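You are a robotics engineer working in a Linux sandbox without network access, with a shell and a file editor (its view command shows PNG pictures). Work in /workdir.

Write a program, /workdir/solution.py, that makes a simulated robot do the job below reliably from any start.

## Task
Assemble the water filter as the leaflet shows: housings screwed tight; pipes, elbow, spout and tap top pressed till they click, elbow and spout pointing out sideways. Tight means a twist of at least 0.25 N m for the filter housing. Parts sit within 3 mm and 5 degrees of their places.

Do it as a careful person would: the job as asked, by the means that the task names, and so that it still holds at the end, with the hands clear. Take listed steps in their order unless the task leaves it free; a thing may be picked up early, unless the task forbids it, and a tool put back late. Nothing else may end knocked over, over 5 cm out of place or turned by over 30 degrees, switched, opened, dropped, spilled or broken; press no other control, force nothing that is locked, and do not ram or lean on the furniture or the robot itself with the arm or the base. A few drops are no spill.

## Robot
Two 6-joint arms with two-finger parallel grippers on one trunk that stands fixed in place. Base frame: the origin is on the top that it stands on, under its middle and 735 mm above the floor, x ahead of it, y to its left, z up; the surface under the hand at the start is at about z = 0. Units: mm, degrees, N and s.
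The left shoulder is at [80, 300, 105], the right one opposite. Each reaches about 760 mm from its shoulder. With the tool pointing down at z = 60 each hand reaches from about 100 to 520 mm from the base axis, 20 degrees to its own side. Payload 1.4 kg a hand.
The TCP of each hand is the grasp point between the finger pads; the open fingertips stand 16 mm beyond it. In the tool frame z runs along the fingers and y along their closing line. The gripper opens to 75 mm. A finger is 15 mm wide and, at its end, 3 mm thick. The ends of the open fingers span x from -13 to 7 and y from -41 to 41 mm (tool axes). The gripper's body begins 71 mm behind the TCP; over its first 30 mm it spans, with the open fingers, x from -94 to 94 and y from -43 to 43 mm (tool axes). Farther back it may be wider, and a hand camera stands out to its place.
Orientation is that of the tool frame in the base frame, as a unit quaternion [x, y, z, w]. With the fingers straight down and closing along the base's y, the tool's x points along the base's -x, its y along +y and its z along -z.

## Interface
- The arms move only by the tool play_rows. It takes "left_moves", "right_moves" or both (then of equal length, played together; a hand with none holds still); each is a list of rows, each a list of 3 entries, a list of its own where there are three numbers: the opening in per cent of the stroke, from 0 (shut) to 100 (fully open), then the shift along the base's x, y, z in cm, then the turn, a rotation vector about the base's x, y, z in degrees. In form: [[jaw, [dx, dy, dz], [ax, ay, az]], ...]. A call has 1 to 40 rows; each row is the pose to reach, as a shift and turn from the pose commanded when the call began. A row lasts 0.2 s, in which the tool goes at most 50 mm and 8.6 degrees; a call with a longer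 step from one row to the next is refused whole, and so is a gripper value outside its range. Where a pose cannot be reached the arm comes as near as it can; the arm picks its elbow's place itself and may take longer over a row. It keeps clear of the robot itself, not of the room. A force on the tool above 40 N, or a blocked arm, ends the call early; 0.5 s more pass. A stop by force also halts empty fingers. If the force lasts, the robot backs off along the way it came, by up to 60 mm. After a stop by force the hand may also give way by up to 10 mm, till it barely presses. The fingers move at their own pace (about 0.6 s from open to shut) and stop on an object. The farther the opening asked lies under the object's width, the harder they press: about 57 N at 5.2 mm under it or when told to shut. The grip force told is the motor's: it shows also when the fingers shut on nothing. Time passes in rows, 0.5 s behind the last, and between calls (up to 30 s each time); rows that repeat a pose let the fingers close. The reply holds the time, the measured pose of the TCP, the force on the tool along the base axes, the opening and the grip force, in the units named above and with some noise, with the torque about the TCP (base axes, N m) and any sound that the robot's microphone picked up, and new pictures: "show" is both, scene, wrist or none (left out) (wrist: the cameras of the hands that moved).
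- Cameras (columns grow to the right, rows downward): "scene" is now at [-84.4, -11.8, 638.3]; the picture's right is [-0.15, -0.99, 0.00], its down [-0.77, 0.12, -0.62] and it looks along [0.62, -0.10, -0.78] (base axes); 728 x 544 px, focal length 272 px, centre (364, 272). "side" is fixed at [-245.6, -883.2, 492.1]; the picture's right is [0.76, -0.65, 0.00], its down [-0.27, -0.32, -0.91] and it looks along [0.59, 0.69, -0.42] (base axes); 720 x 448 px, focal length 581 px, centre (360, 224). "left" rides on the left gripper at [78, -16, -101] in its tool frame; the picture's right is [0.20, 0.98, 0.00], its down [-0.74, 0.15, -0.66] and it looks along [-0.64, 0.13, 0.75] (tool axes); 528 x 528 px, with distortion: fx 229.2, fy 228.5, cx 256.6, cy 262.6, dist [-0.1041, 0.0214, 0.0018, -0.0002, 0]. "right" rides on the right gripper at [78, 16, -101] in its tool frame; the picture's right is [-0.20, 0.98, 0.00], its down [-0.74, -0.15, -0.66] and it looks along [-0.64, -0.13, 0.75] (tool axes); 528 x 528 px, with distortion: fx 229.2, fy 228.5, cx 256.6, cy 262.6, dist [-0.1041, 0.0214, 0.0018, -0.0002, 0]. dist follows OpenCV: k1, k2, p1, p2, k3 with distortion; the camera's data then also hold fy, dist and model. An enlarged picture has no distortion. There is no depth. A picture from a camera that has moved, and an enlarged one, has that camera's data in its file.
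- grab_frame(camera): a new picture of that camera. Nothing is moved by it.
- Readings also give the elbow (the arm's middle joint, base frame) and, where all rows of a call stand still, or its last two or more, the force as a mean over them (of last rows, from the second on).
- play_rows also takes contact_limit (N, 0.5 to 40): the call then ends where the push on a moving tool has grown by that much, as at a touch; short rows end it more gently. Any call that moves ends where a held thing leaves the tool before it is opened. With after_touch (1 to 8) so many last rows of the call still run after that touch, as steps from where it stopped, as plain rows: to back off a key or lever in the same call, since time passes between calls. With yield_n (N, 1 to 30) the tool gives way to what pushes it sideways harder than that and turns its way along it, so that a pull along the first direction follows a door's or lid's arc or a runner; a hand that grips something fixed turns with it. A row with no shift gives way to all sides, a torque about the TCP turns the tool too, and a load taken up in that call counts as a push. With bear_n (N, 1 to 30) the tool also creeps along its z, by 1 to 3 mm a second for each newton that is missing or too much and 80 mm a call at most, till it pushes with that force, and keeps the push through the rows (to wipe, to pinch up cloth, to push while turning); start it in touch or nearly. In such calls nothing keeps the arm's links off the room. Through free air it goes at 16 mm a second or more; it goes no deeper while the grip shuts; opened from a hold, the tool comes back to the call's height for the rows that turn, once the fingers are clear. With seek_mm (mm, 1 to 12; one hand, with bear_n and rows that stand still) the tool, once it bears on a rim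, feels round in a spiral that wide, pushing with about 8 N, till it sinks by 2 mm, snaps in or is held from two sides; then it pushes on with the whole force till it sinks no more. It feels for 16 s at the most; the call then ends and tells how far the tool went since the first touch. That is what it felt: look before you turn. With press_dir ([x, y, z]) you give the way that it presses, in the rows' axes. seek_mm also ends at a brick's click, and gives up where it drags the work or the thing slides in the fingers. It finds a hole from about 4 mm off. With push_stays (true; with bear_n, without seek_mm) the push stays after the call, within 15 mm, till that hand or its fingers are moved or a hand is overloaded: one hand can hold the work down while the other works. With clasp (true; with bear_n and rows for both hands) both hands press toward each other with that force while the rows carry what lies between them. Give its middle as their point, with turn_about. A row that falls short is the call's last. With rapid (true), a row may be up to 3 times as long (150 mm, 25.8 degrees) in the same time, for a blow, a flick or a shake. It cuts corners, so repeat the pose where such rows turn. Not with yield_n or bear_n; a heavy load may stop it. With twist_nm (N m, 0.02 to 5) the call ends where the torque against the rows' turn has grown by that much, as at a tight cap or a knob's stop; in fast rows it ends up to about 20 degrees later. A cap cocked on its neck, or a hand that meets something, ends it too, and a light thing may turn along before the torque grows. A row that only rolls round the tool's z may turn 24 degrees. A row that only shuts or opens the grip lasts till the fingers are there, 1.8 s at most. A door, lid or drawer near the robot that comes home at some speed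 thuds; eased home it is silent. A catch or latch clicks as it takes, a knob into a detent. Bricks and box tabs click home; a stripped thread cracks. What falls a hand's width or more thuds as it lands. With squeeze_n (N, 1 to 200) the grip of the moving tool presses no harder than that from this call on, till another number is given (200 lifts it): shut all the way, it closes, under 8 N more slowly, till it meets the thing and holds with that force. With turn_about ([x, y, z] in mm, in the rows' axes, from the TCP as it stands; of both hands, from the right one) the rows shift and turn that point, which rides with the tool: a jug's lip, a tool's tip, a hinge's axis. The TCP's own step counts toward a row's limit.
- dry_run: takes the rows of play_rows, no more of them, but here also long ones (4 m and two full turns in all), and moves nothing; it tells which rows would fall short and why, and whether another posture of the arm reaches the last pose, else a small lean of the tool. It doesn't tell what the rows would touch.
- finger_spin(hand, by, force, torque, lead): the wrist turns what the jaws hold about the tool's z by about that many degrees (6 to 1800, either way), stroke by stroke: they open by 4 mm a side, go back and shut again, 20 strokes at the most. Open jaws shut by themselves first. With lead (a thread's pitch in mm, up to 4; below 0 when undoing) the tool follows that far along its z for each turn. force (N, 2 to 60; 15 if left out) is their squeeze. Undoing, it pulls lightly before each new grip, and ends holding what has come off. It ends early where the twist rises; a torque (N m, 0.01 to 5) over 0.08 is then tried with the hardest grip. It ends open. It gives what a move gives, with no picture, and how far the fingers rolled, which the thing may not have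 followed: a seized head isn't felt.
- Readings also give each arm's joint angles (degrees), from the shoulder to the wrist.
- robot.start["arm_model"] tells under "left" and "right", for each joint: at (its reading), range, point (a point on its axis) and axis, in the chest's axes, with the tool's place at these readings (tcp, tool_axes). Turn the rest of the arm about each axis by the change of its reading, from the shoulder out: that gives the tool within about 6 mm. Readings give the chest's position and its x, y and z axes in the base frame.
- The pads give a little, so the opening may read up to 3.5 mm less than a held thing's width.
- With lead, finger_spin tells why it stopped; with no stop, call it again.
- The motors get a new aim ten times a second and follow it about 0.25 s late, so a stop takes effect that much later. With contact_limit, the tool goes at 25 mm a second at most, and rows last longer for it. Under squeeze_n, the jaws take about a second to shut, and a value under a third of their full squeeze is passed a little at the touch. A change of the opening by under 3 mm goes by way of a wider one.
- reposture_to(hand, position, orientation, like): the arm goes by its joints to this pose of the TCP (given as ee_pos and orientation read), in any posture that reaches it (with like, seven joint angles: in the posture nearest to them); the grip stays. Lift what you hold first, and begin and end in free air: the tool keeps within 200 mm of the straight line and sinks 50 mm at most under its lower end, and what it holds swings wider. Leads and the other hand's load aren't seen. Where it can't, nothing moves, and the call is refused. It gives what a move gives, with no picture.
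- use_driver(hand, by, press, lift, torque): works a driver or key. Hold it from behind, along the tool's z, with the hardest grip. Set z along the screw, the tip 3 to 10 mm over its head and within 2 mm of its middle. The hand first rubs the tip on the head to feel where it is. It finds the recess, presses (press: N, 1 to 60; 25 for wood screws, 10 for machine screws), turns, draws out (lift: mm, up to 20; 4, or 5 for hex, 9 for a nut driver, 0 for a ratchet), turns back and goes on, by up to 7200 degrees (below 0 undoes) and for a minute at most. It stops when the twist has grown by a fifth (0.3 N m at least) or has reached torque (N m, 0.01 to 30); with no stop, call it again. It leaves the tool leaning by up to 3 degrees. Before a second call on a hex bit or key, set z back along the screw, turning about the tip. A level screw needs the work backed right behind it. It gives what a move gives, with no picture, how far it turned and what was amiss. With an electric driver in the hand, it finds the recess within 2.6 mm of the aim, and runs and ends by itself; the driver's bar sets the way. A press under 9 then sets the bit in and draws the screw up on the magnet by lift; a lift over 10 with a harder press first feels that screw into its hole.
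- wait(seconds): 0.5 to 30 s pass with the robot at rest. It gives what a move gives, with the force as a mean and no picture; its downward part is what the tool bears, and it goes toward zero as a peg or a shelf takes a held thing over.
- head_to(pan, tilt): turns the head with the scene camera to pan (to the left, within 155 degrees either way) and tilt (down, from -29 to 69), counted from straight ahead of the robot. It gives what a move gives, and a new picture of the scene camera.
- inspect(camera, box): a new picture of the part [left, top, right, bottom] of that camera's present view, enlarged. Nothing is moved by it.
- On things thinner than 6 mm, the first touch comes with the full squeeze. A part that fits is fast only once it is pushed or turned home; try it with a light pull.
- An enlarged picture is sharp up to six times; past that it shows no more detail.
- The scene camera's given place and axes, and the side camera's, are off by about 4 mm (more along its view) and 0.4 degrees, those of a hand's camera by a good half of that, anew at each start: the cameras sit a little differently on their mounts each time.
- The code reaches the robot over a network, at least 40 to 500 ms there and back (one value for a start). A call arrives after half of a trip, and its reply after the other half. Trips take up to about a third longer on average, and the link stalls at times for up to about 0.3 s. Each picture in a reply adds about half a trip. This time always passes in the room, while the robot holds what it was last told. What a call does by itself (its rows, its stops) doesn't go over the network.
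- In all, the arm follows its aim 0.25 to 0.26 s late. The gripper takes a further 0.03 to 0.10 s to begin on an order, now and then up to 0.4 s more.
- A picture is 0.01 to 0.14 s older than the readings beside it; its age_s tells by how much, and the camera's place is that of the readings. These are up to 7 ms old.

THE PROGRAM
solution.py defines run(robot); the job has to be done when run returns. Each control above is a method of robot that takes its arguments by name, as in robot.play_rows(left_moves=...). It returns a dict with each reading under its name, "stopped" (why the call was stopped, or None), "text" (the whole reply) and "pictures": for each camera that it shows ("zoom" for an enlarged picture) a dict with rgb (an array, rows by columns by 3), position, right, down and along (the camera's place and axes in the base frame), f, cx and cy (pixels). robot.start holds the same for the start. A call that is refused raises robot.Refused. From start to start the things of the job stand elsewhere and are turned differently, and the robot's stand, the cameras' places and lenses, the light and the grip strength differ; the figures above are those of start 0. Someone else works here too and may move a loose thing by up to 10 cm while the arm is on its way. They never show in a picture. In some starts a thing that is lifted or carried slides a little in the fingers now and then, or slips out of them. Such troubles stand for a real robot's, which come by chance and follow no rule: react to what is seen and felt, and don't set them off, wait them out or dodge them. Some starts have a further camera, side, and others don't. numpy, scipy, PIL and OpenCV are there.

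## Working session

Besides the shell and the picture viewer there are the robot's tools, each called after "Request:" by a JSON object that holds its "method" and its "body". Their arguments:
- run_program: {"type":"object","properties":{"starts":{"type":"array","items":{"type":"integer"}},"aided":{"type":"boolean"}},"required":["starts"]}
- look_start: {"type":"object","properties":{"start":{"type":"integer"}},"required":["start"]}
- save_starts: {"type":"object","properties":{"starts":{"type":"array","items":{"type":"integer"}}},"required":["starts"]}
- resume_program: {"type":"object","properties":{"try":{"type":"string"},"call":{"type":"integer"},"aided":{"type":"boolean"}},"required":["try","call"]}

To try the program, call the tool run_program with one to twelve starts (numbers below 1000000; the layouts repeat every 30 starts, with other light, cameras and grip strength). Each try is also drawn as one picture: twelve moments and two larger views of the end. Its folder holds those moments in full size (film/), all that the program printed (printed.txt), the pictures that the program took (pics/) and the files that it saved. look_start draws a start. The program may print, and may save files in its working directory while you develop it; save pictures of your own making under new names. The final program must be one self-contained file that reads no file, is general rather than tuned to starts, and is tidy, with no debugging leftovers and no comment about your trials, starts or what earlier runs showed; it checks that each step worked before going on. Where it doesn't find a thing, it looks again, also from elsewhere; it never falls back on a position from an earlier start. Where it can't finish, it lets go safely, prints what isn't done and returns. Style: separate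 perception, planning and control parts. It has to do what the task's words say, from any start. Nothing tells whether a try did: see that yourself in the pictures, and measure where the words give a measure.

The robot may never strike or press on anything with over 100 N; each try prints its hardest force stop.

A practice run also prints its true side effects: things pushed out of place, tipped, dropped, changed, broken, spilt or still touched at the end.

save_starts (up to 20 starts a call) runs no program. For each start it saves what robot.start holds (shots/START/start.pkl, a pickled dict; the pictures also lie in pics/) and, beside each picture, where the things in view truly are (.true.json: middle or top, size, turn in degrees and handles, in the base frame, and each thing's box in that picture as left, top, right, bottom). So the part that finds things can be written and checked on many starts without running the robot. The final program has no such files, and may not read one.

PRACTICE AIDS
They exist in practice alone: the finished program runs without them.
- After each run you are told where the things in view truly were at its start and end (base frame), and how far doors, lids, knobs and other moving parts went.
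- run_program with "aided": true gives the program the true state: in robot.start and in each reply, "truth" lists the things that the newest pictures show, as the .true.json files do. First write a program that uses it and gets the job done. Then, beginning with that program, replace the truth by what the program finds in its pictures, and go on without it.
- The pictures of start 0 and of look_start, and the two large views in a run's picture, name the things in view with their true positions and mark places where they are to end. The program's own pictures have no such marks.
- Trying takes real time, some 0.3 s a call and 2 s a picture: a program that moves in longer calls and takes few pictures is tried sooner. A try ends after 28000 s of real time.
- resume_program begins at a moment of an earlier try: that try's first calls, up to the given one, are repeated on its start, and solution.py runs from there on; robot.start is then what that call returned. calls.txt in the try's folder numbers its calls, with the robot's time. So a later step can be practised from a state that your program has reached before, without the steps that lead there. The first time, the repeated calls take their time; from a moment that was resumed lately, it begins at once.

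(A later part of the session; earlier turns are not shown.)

View /workdir/runs/003_start1/pics/002_zoom.png

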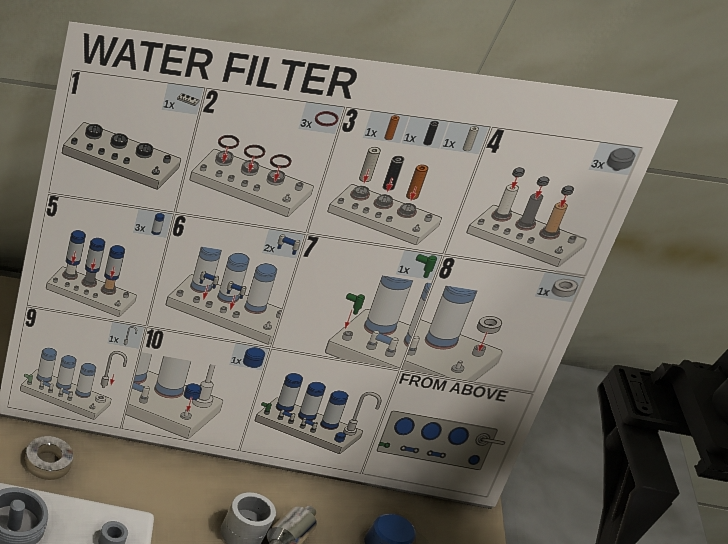

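View /workdir/runs/003_start1/pics/003_zoom.png

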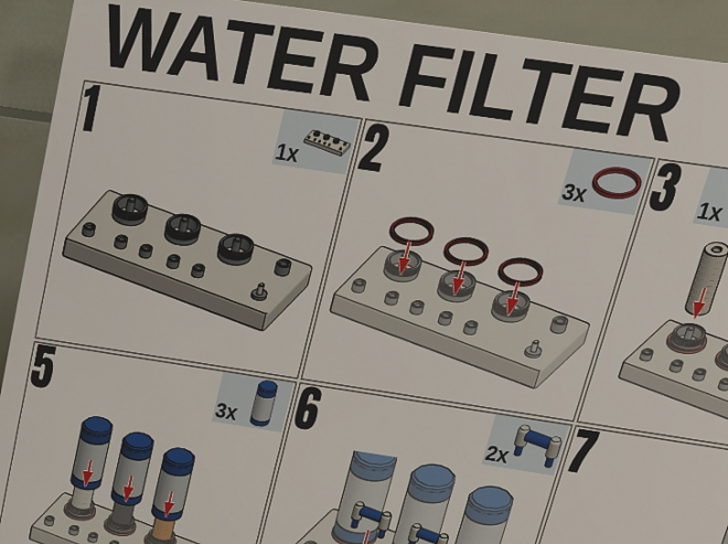

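View /workdir/runs/003_start1/pics/004_zoom.png

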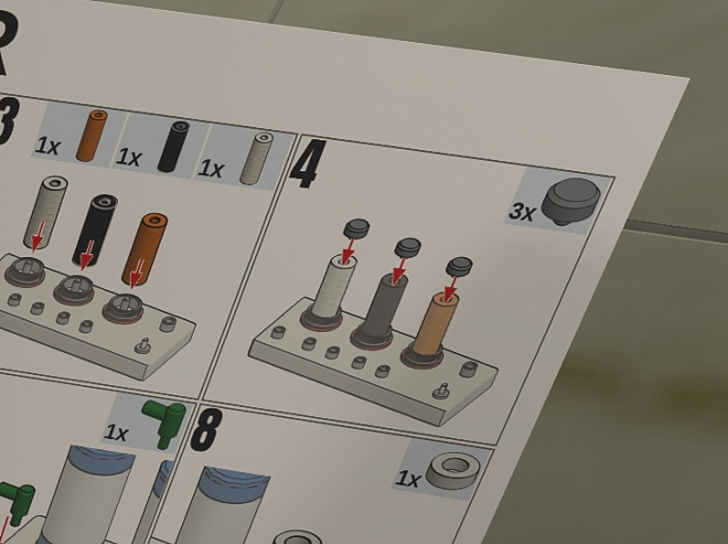

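View /workdir/runs/003_start1/pics/005_zoom.png

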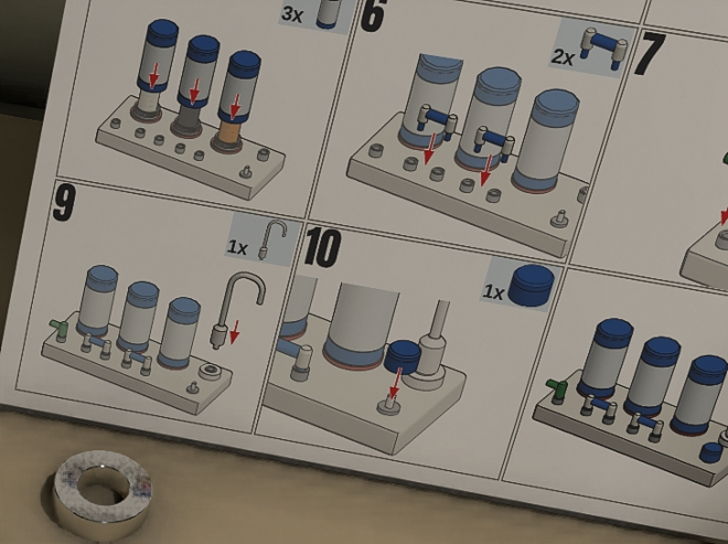

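View /workdir/runs/003_start1/pics/006_zoom.png

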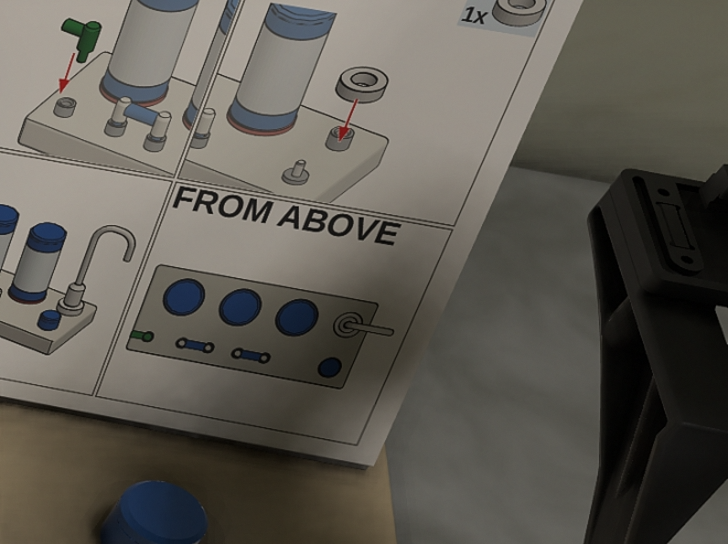

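View /workdir/runs/003_start1/pics/007_zoom.png

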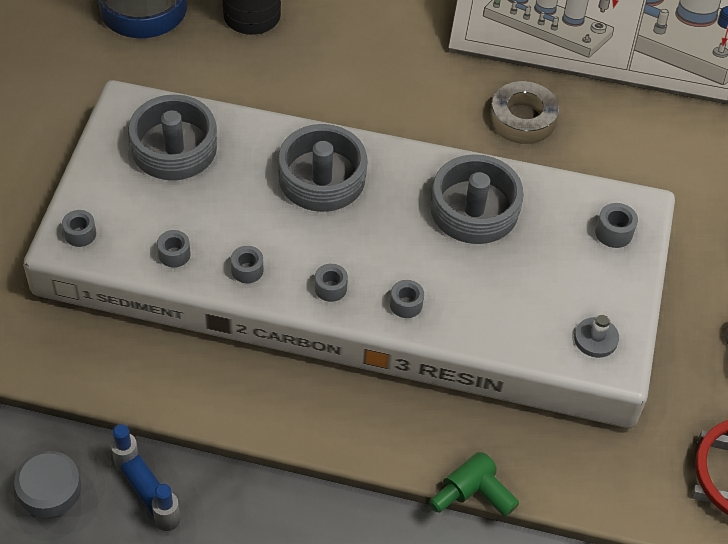

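View /workdir/runs/003_start1/pics/008_zoom.png

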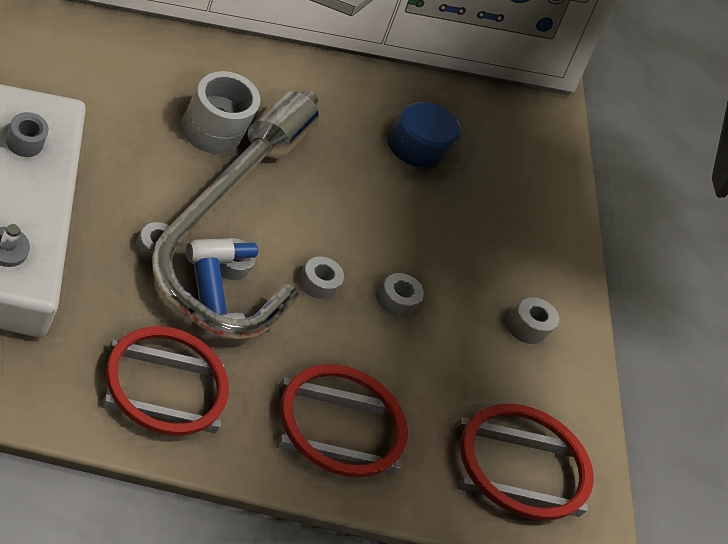

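View /workdir/runs/003_start1/pics/009_zoom.png

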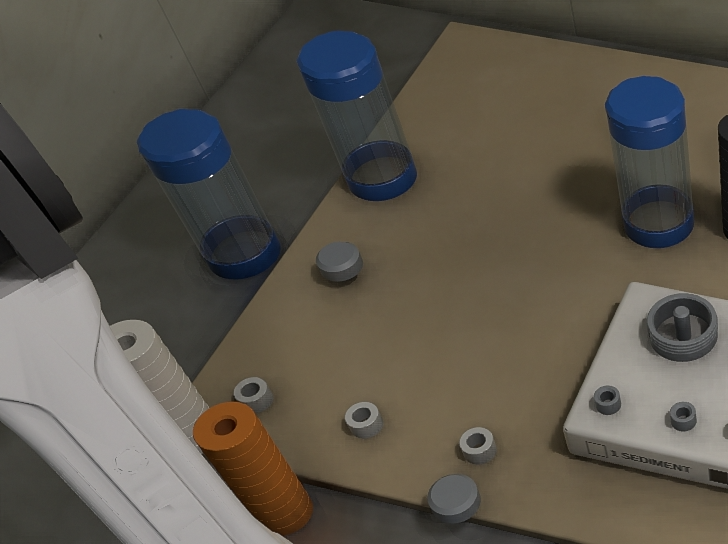

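View /workdir/runs/003_start1/pics/010_zoom.png

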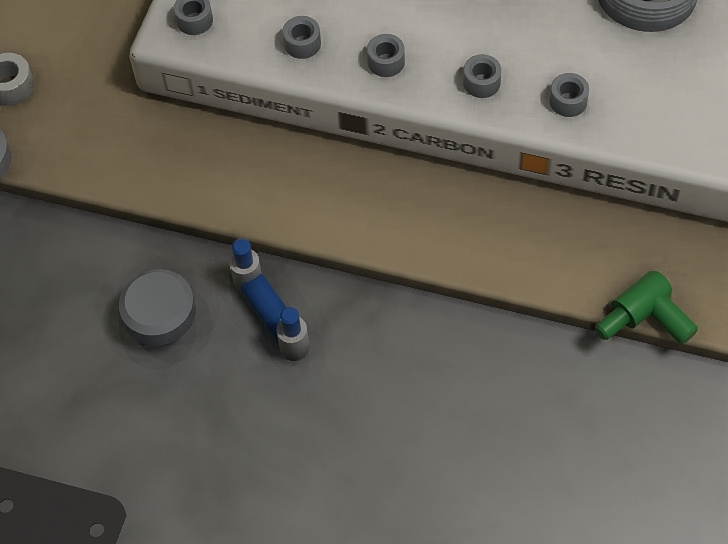

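```bash
cd /workdir; python3 -c "
import json,pickle,glob
for s in range(20):
    seen={}
    for f in glob.glob(f'shots/{s}/pics/*.true.json'):
        for t in json.load(open(f))['things']:
            seen[(t['name'],tuple(t['centre']))]=t
    st=pickle.load(open(f'shots/{s}/start.pkl','rb'))
    print('==',s,list(st['pictures']),st['left_ee_pos'],st['right_ee_pos'],st['head pan, tilt'], st['pictures']['scene']['f'])
    for k in sorted(seen):
        t=seen[k]; print('  ',t['name'][:14].ljust(14),[int(c) for c in t['centre']],int(t['yaw']),t['tilt'],end=';')
    print()
"
```

```text
== 0 ['scene', 'right', 'left', 'side'] [396.2, 295.6, 117.0] [393.5, -295.7, 124.2] [-8.9, 51.4] 272.1
   black carbon c [175, 109, 50] -141 0;   blue link pipe [175, -418, 18] 58 0;   blue link pipe [175, -310, 18] -145 0;   chrome trim ri [311, -578, 6] -103 0;   filter base    [315, -148, 41] 166 1;   filter housing [176, 16, 60] 172 0;   filter housing [310, 79, 72] -174 0;   filter housing [412, 396, 60] 68 0;   grey top guide [196, 301, 11] -64 40;   grey top guide [228, 382, 12] -88 0;   grey top guide [412, 109, 24] -165 0;   orange resin c [164, 183, 18] -91 90;   red seal ring  [270, -493, 23] -90 0;   red seal ring  [270, -408, 23] -90 0;   red seal ring  [270, -323, 23] -90 0;   white sediment [452, 213, 62] 124 0;
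== 1 ['scene', 'right', 'left', 'side'] [199.9, 625.8, 109.4] [397.3, -295.1, 119.0] [14.8, 56.5] 302.6
   black carbon c [524, 209, 62] -4 0;   blue link pipe [191, 171, 18] -131 180;   blue link pipe [332, -150, 24] 17 90;   chrome trim ri [481, 28, 18] 151 0;   filter base    [350, 102, 43] -90 0;   filter housing [407, 591, 60] 45 0;   filter housing [505, 515, 72] -100 0;   filter housing [513, 278, 72] -77 0;   grey top guide [176, 217, 12] 104 0;   grey top guide [222, 321, 24] 90 0;   grey top guide [397, 493, 24] 118 0;   orange resin c [196, 439, 50] -143 0;   red seal ring  [270, -293, 23] -90 0;   red seal ring  [270, -208, 23] -90 0;   red seal ring  [270, -123, 23] -90 0;   white sediment [231, 523, 62] 135 0;
== 2 ['scene', 'right', 'left', 'side'] [230.7, 501.9, 115.3] [397.5, -295.8, 122.0] [-2.4, 51.5] 339.1
   black carbon c [228, 129, 62] -123 0;   blue link pipe [188, -150, 18] 125 0;   blue link pipe [434, -239, 30] 7 0;   chrome trim ri [464, -305, 18] -170 0;   filter base    [350, 102, 43] -90 0;   filter housing [188, 339, 60] -23 0;   filter housing [535, 423, 72] -173 0;   filter housing [537, 195, 72] 128 0;   grey top guide [226, 213, 24] -158 0;   grey top guide [338, 464, 24] 71 0;   grey top guide [443, 593, 12] -28 0;   orange resin c [152, 415, 18] 90 90;   red seal ring  [270, -293, 23] -90 0;   red seal ring  [270, -208, 23] -90 0;   red seal ring  [270, -123, 23] -90 0;   white sediment [541, 506, 62] -109 0;
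== 3 ['scene', 'right', 'left', 'side'] [397.1, 295.0, 117.5] [160.8, -542.1, 123.3] [-14.6, 54.2] 281.3
   black carbon c [528, -136, 62] 138 0;   blue link pipe [189, -308, 18] 136 180;   blue link pipe [376, -491, 30] 107 0;   chrome trim ri [387, -416, 18] -109 0;   filter base    [310, -137, 41] 1 1;   filter housing [178, 9, 60] 113 0;   filter housing [400, 295, 60] -78 0;   filter housing [525, 115, 72] -33 0;   grey top guide [196, 107, 12] -89 41;   grey top guide [325, 35, 24] -100 0;   grey top guide [544, -46, 24] -46 0;   orange resin c [399, -9, 62] 124 0;   red seal ring  [270, -593, 23] -90 0;   red seal ring  [270, -508, 23] -90 0;   red seal ring  [270, -423, 23] -90 0;   white sediment [160, 201, 18] 90 90;
== 4 ['scene', 'right', 'left', 'side'] [396.8, 295.0, 107.8] [397.8, -295.1, 120.6] [-13.9, 57.9] 281.4
   black carbon c [470, -172, 62] -138 0;   blue link pipe [267, -588, 18] 170 0;   blue link pipe [494, -524, 30] -72 0;   chrome trim ri [371, -554, 16] 102 32;   filter base    [350, -98, 43] -90 0;   filter housing [436, 169, 72] -54 0;   filter housing [504, 271, 72] -167 0;   filter housing [512, 22, 72] 51 0;   grey top guide [167, 94, 12] 3 180;   grey top guide [254, 325, 23] -126 40;   grey top guide [329, 369, 11] 21 41;   orange resin c [151, 171, 18] -88 90;   red seal ring  [270, -499, 37] -91 36;   red seal ring  [270, -408, 23] -90 0;   red seal ring  [270, -323, 23] -90 0;   white sediment [191, 316, 50] 174 0;
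== 5 ['scene', 'right', 'left', 'side'] [159.9, 541.2, 124.3] [397.9, -295.6, 126.4] [21.7, 46.9] 300.1
   black carbon c [358, 674, 50] -24 0;   blue link pipe [174, 45, 18] 105 0;   blue link pipe [460, 85, 30] -14 0;   chrome trim ri [380, -284, 6] 45 0;   filter base    [350, 202, 43] -90 0;   filter housing [140, 561, 28] 92 90;   filter housing [431, 632, 72] -94 0;   filter housing [473, 314, 72] -59 0;   grey top guide [187, 298, 12] -92 0;   grey top guide [214, 663, 12] 91 41;   grey top guide [505, 479, 24] -40 0;   orange resin c [383, 547, 62] 93 0;   red seal ring  [270, -193, 23] -90 0;   red seal ring  [270, -108, 23] -90 0;   red seal ring  [270, -23, 23] -90 0;   white sediment [502, 588, 62] -48 0;
== 6 ['scene', 'right', 'left', 'side'] [394.6, 295.3, 117.5] [213.1, -512.8, 123.6] [4.5, 55.0] 339.8
   black carbon c [479, 264, 62] 99 0;   blue link pipe [305, -283, 30] -90 0;   blue link pipe [323, -442, 30] -66 0;   chrome trim ri [395, -383, 18] -90 0;   filter base    [265, -55, 41] 166 1;   filter housing [208, 481, 28] 1 90;   filter housing [356, 190, 72] -7 0;   filter housing [378, 461, 28] 180 90;   grey top guide [129, 362, 12] -78 0;   grey top guide [251, 138, 24] -158 0;   grey top guide [328, 293, 24] -139 0;   orange resin c [352, 89, 62] 155 0;   red seal ring  [220, -443, 23] -90 0;   red seal ring  [220, -358, 23] -90 0;   red seal ring  [220, -273, 23] -90 0;   white sediment [136, 204, 50] -120 0;
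== 7 ['scene', 'right', 'left', 'side'] [387.1, 220.6, 126.2] [397.8, -295.6, 119.3] [9.6, 50.5] 273.0
   black carbon c [289, 127, 62] -55 0;   blue link pipe [427, -318, 30] 170 0;   blue link pipe [498, -109, 30] 80 0;   chrome trim ri [150, -362, 6] 24 0;   filter base    [276, 14, 40] 2 1;   filter housing [285, 586, 60] -55 0;   filter housing [411, 541, 72] 14 0;   filter housing [425, 311, 72] 168 0;   grey top guide [194, 358, 12] -119 0;   grey top guide [416, 388, 24] 60 0;   grey top guide [542, 383, 24] 26 0;   orange resin c [514, 507, 62] -2 0;   red seal ring  [270, -293, 23] -90 0;   red seal ring  [270, -208, 23] -90 0;   red seal ring  [270, -123, 23] -90 0;   white sediment [151, 129, 18] -87 90;
== 8 ['scene', 'right', 'left', 'side'] [397.3, 295.1, 114.2] [395.2, -295.9, 120.7] [1.4, 56.6] 346.7
   black carbon c [477, 56, 62] -91 0;   blue link pipe [197, -413, 18] -62 0;   blue link pipe [477, -67, 30] 11 0;   chrome trim ri [163, -174, 6] 2 0;   filter base    [350, 2, 43] -90 0;   filter housing [346, 342, 72] -121 0;   filter housing [483, 153, 72] 179 0;   filter housing [514, 282, 72] -118 0;   grey top guide [418, 472, 12] -35 0;   grey top guide [512, 471, 16] -1 90;   grey top guide [536, 374, 24] 32 0;   orange resin c [224, 251, 62] 149 0;   red seal ring  [270, -393, 23] -90 0;   red seal ring  [270, -308, 23] -90 0;   red seal ring  [270, -223, 23] -90 0;   white sediment [252, 423, 62] 150 0;
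== 9 ['scene', 'right', 'left', 'side'] [253.7, 482.4, 128.2] [395.6, -295.9, 122.9] [2.2, 56.2] 303.8
   black carbon c [245, 481, 50] 107 0;   blue link pipe [389, -328, 30] -74 0;   blue link pipe [419, -496, 18] -28 0;   chrome trim ri [232, -461, 13] -73 22;   filter base    [245, -9, 40] -18 1;   filter housing [393, 482, 60] -17 0;   filter housing [513, 167, 72] 179 0;   filter housing [529, 279, 72] -91 0;   grey top guide [232, 266, 24] -90 0;   grey top guide [475, 411, 24] -161 0;   grey top guide [532, 401, 24] 75 0;   orange resin c [151, 376, 18] 91 90;   red seal ring  [270, -393, 23] -90 0;   red seal ring  [270, -308, 23] -90 0;   red seal ring  [270, -223, 23] -90 0;   white sediment [229, 145, 62] 65 0;
== 10 ['scene', 'right', 'left', 'side'] [398.5, 295.4, 113.3] [399.4, -295.8, 126.2] [10.3, 55.5] 326.1
   black carbon c [222, 228, 62] 153 0;   blue link pipe [381, -383, 7] 68 90;   blue link pipe [453, -115, 30] -10 0;   chrome trim ri [373, -265, 18] -146 0;   filter base    [350, 102, 43] -90 0;   filter housing [183, 510, 60] 100 0;   filter housing [282, 547, 72] 168 0;   filter housing [463, 497, 72] -94 0;   grey top guide [263, 452, 24] 83 0;   grey top guide [518, 352, 24] 165 0;   grey top guide [545, 459, 24] 153 0;   orange resin c [414, 310, 62] -18 0;   red seal ring  [270, -293, 23] -90 0;   red seal ring  [270, -208, 23] -90 0;   red seal ring  [270, -123, 23] -90 0;   white sediment [183, 396, 50] -153 0;
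== 11 ['scene', 'right', 'left', 'side'] [305.6, 295.4, 123.8] [397.8, -294.9, 119.4] [1.0, 54.7] 349.7
   black carbon c [394, 241, 62] -78 0;   blue link pipe [191, -87, 18] -36 0;   blue link pipe [201, -287, 18] -77 0;   chrome trim ri [458, 7, 18] -5 0;   filter base    [350, 2, 43] -90 0;   filter housing [182, 348, 60] -164 0;   filter housing [370, 388, 72] -95 0;   filter housing [529, 87, 72] -171 0;   grey top guide [221, 416, 24] -23 0;   grey top guide [243, 250, 24] 76 0;   grey top guide [508, 277, 24] -167 0;   orange resin c [169, 140, 18] 92 90;   red seal ring  [270, -393, 23] -90 0;   red seal ring  [270, -308, 23] -90 0;   red seal ring  [270, -223, 23] -90 0;   white sediment [462, 76, 62] -17 0;
== 12 ['scene', 'right', 'left', 'side'] [387.0, 221.1, 133.2] [396.4, -295.4, 119.4] [-8.8, 57.4] 361.0
   black carbon c [551, 205, 62] 44 0;   blue link pipe [206, -175, 12] -134 113;   blue link pipe [267, -560, 18] -54 0;   chrome trim ri [490, -594, 6] 170 0;   filter base    [358, -87, 43] -90 0;   filter housing [365, 233, 72] -2 0;   filter housing [381, 330, 72] 0 0;   filter housing [537, 345, 72] -134 0;   grey top guide [197, -83, 16] 76 90;   grey top guide [207, 347, 12] -160 0;   grey top guide [232, 223, 24] -63 0;   orange resin c [497, 70, 62] 111 0;   red seal ring  [277, -482, 23] -90 0;   red seal ring  [277, -397, 23] -90 0;   red seal ring  [277, -312, 23] -90 0;   white sediment [516, 272, 62] -82 0;
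== 13 ['scene', 'right', 'left', 'side'] [394.4, 299.5, 111.9] [396.6, -295.2, 118.9] [5.2, 50.9] 347.8
   black carbon c [164, 0, 18] 86 90;   blue link pipe [203, -192, 18] 85 0;   blue link pipe [424, -324, 30] -98 0;   chrome trim ri [213, -119, 15] 65 29;   filter base    [350, 2, 43] -90 0;   filter housing [263, 485, 60] -49 0;   filter housing [359, 360, 72] 47 0;   filter housing [391, 488, 60] -72 0;   grey top guide [185, 53, 12] -112 40;   grey top guide [202, 256, 12] 53 0;   grey top guide [229, 378, 24] -13 0;   orange resin c [527, 317, 62] -106 0;   red seal ring  [270, -393, 23] -90 0;   red seal ring  [270, -308, 23] -90 0;   red seal ring  [270, -223, 23] -90 0;   white sediment [474, 6, 62] 171 0;
== 14 ['scene', 'right', 'left', 'side'] [392.1, 294.8, 124.0] [219.2, -511.2, 116.0] [-5.9, 58.4] 299.4
   black carbon c [310, 315, 62] 60 0;   blue link pipe [465, -205, 30] -98 0;   blue link pipe [496, -336, 30] 104 0;   chrome trim ri [498, -603, 6] -135 0;   filter base    [350, -98, 43] -90 0;   filter housing [183, 50, 60] -154 0;   filter housing [509, 40, 72] 156 0;   filter housing [534, 207, 72] 73 0;   grey top guide [200, 203, 12] 139 0;   grey top guide [404, 160, 24] 13 0;   grey top guide [437, 313, 24] 69 0;   orange resin c [279, 395, 50] -93 0;   red seal ring  [270, -493, 23] -90 0;   red seal ring  [270, -408, 23] -90 0;   red seal ring  [270, -323, 23] -90 0;   white sediment [183, 282, 50] 155 0;
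== 15 ['scene', 'right', 'left', 'side'] [398.1, 296.5, 116.8] [397.7, -295.5, 119.4] [8.8, 55.5] 289.5
   black carbon c [300, 385, 62] -12 0;   blue link pipe [328, 17, 30] 0 0;   blue link pipe [401, -94, 30] -29 0;   chrome trim ri [168, -269, 6] -168 0;   filter base    [544, 95, 43] 179 0;   filter housing [219, 531, 28] -162 90;   filter housing [445, 312, 72] -90 0;   filter housing [518, 221, 72] 3 0;   green inlet el [487, -403, 19] -125 90;   grey top guide [377, 475, 12] 81 0;   grey top guide [540, 289, 24] -151 0;   orange resin c [310, 160, 62] 10 0;   red seal ring  [270, -393, 23] -90 0;   red seal ring  [270, -308, 23] -90 0;   red seal ring  [270, -223, 23] -90 0;   white sediment [247, 37, 62] 62 0;
== 16 ['scene', 'right', 'left', 'side'] [396.9, 295.4, 127.7] [396.8, -295.2, 128.5] [4.4, 59.4] 318.6
   black carbon c [173, 258, 50] 96 0;   blue link pipe [195, -358, 18] 171 0;   blue link pipe [411, -253, 30] -176 0;   chrome trim ri [181, -225, 6] -100 0;   filter base    [350, 52, 43] -90 0;   filter housing [132, 79, 28] -86 90;   filter housing [303, 589, 28] -178 90;   filter housing [433, 436, 72] -60 0;   grey top guide [236, 523, 16] -3 90;   grey top guide [440, 538, 12] -74 0;   grey top guide [458, 266, 24] 163 0;   orange resin c [529, 216, 62] -122 0;   red seal ring  [270, -343, 23] -90 0;   red seal ring  [270, -258, 23] -90 0;   red seal ring  [270, -173, 23] -90 0;   white sediment [161, 320, 18] -79 90;
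== 17 ['scene', 'right', 'left', 'side'] [396.9, 295.2, 128.8] [169.1, -538.7, 122.0] [-15.7, 54.9] 352.2
   black carbon c [409, 69, 62] 57 0;   blue link pipe [180, -256, 18] 104 0;   blue link pipe [417, -683, 18] -140 0;   chrome trim ri [142, -397, 6] 42 0;   filter base    [263, -126, 40] -176 1;   filter housing [397, 176, 72] 17 0;   filter housing [539, 62, 72] -62 0;   filter housing [541, 213, 72] -19 0;   grey top guide [170, 145, 12] -172 180;   grey top guide [380, 264, 11] -52 40;   grey top guide [508, 133, 24] -161 0;   orange resin c [184, 62, 50] 112 0;   red seal ring  [270, -593, 23] -90 0;   red seal ring  [270, -508, 23] -90 0;   red seal ring  [270, -423, 23] -90 0;   white sediment [198, 246, 50] -153 0;
== 18 ['scene', 'right', 'left', 'side'] [395.8, 295.3, 112.7] [396.7, -295.0, 118.9] [4.6, 54.4] 348.8
   black carbon c [545, 112, 62] 83 0;   blue link pipe [177, -373, 18] -40 0;   blue link pipe [181, -242, 18] 157 0;   chrome trim ri [450, -279, 18] 71 0;   filter base    [374, 13, 43] -89 0;   filter housing [174, 365, 60] 168 0;   filter housing [458, 451, 72] -49 0;   filter housing [461, 236, 72] 26 0;   grey top guide [171, 93, 12] -4 41;   grey top guide [265, 79, 24] 113 0;   grey top guide [324, 406, 24] 151 0;   orange resin c [199, 228, 50] 41 0;   red seal ring  [270, -393, 23] -90 0;   red seal ring  [270, -308, 23] -90 0;   red seal ring  [270, -223, 23] -90 0;   white sediment [194, 510, 18] 3 90;
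== 19 ['scene', 'right', 'left', 'side'] [396.3, 295.5, 137.4] [398.5, -295.0, 119.4] [-1.4, 54.6] 312.5
   black carbon c [433, 258, 62] 92 0;   blue link pipe [174, -340, 18] 42 0;   blue link pipe [210, -187, 14] -1 87;   chrome trim ri [445, -383, 18] -90 0;   filter base    [350, -48, 43] -90 0;   filter housing [330, 194, 72] -44 0;   filter housing [529, 368, 72] -116 0;   filter housing [542, -16, 72] -139 0;   grey top guide [201, 324, 16] -90 90;   grey top guide [301, 453, 12] -162 180;   grey top guide [539, 231, 24] 113 0;   orange resin c [168, 47, 18] -89 90;   red seal ring  [270, -443, 23] -90 0;   red seal ring  [270, -358, 23] -90 0;   red seal ring  [270, -273, 23] -90 0;   white sediment [358, 304, 62] -130 0;
```

```bash
cd /workdir; mkdir -p v; python3 -c "
import pickle,numpy as np
from PIL import Image
for g in range(5):
    im=Image.new('RGB',(1456,1088))
    for i in range(4):
        s=g*4+i
        st=pickle.load(open(f'shots/{s}/start.pkl','rb'))
        a=Image.fromarray(st['pictures']['scene']['rgb']).crop((80,60,648,484)).resize((728,544),Image.LANCZOS)
        im.paste(a,((i%2)*728,(i//2)*544))
    im.save(f'v/g{g}.png')
"
```

```text
(no output)
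```

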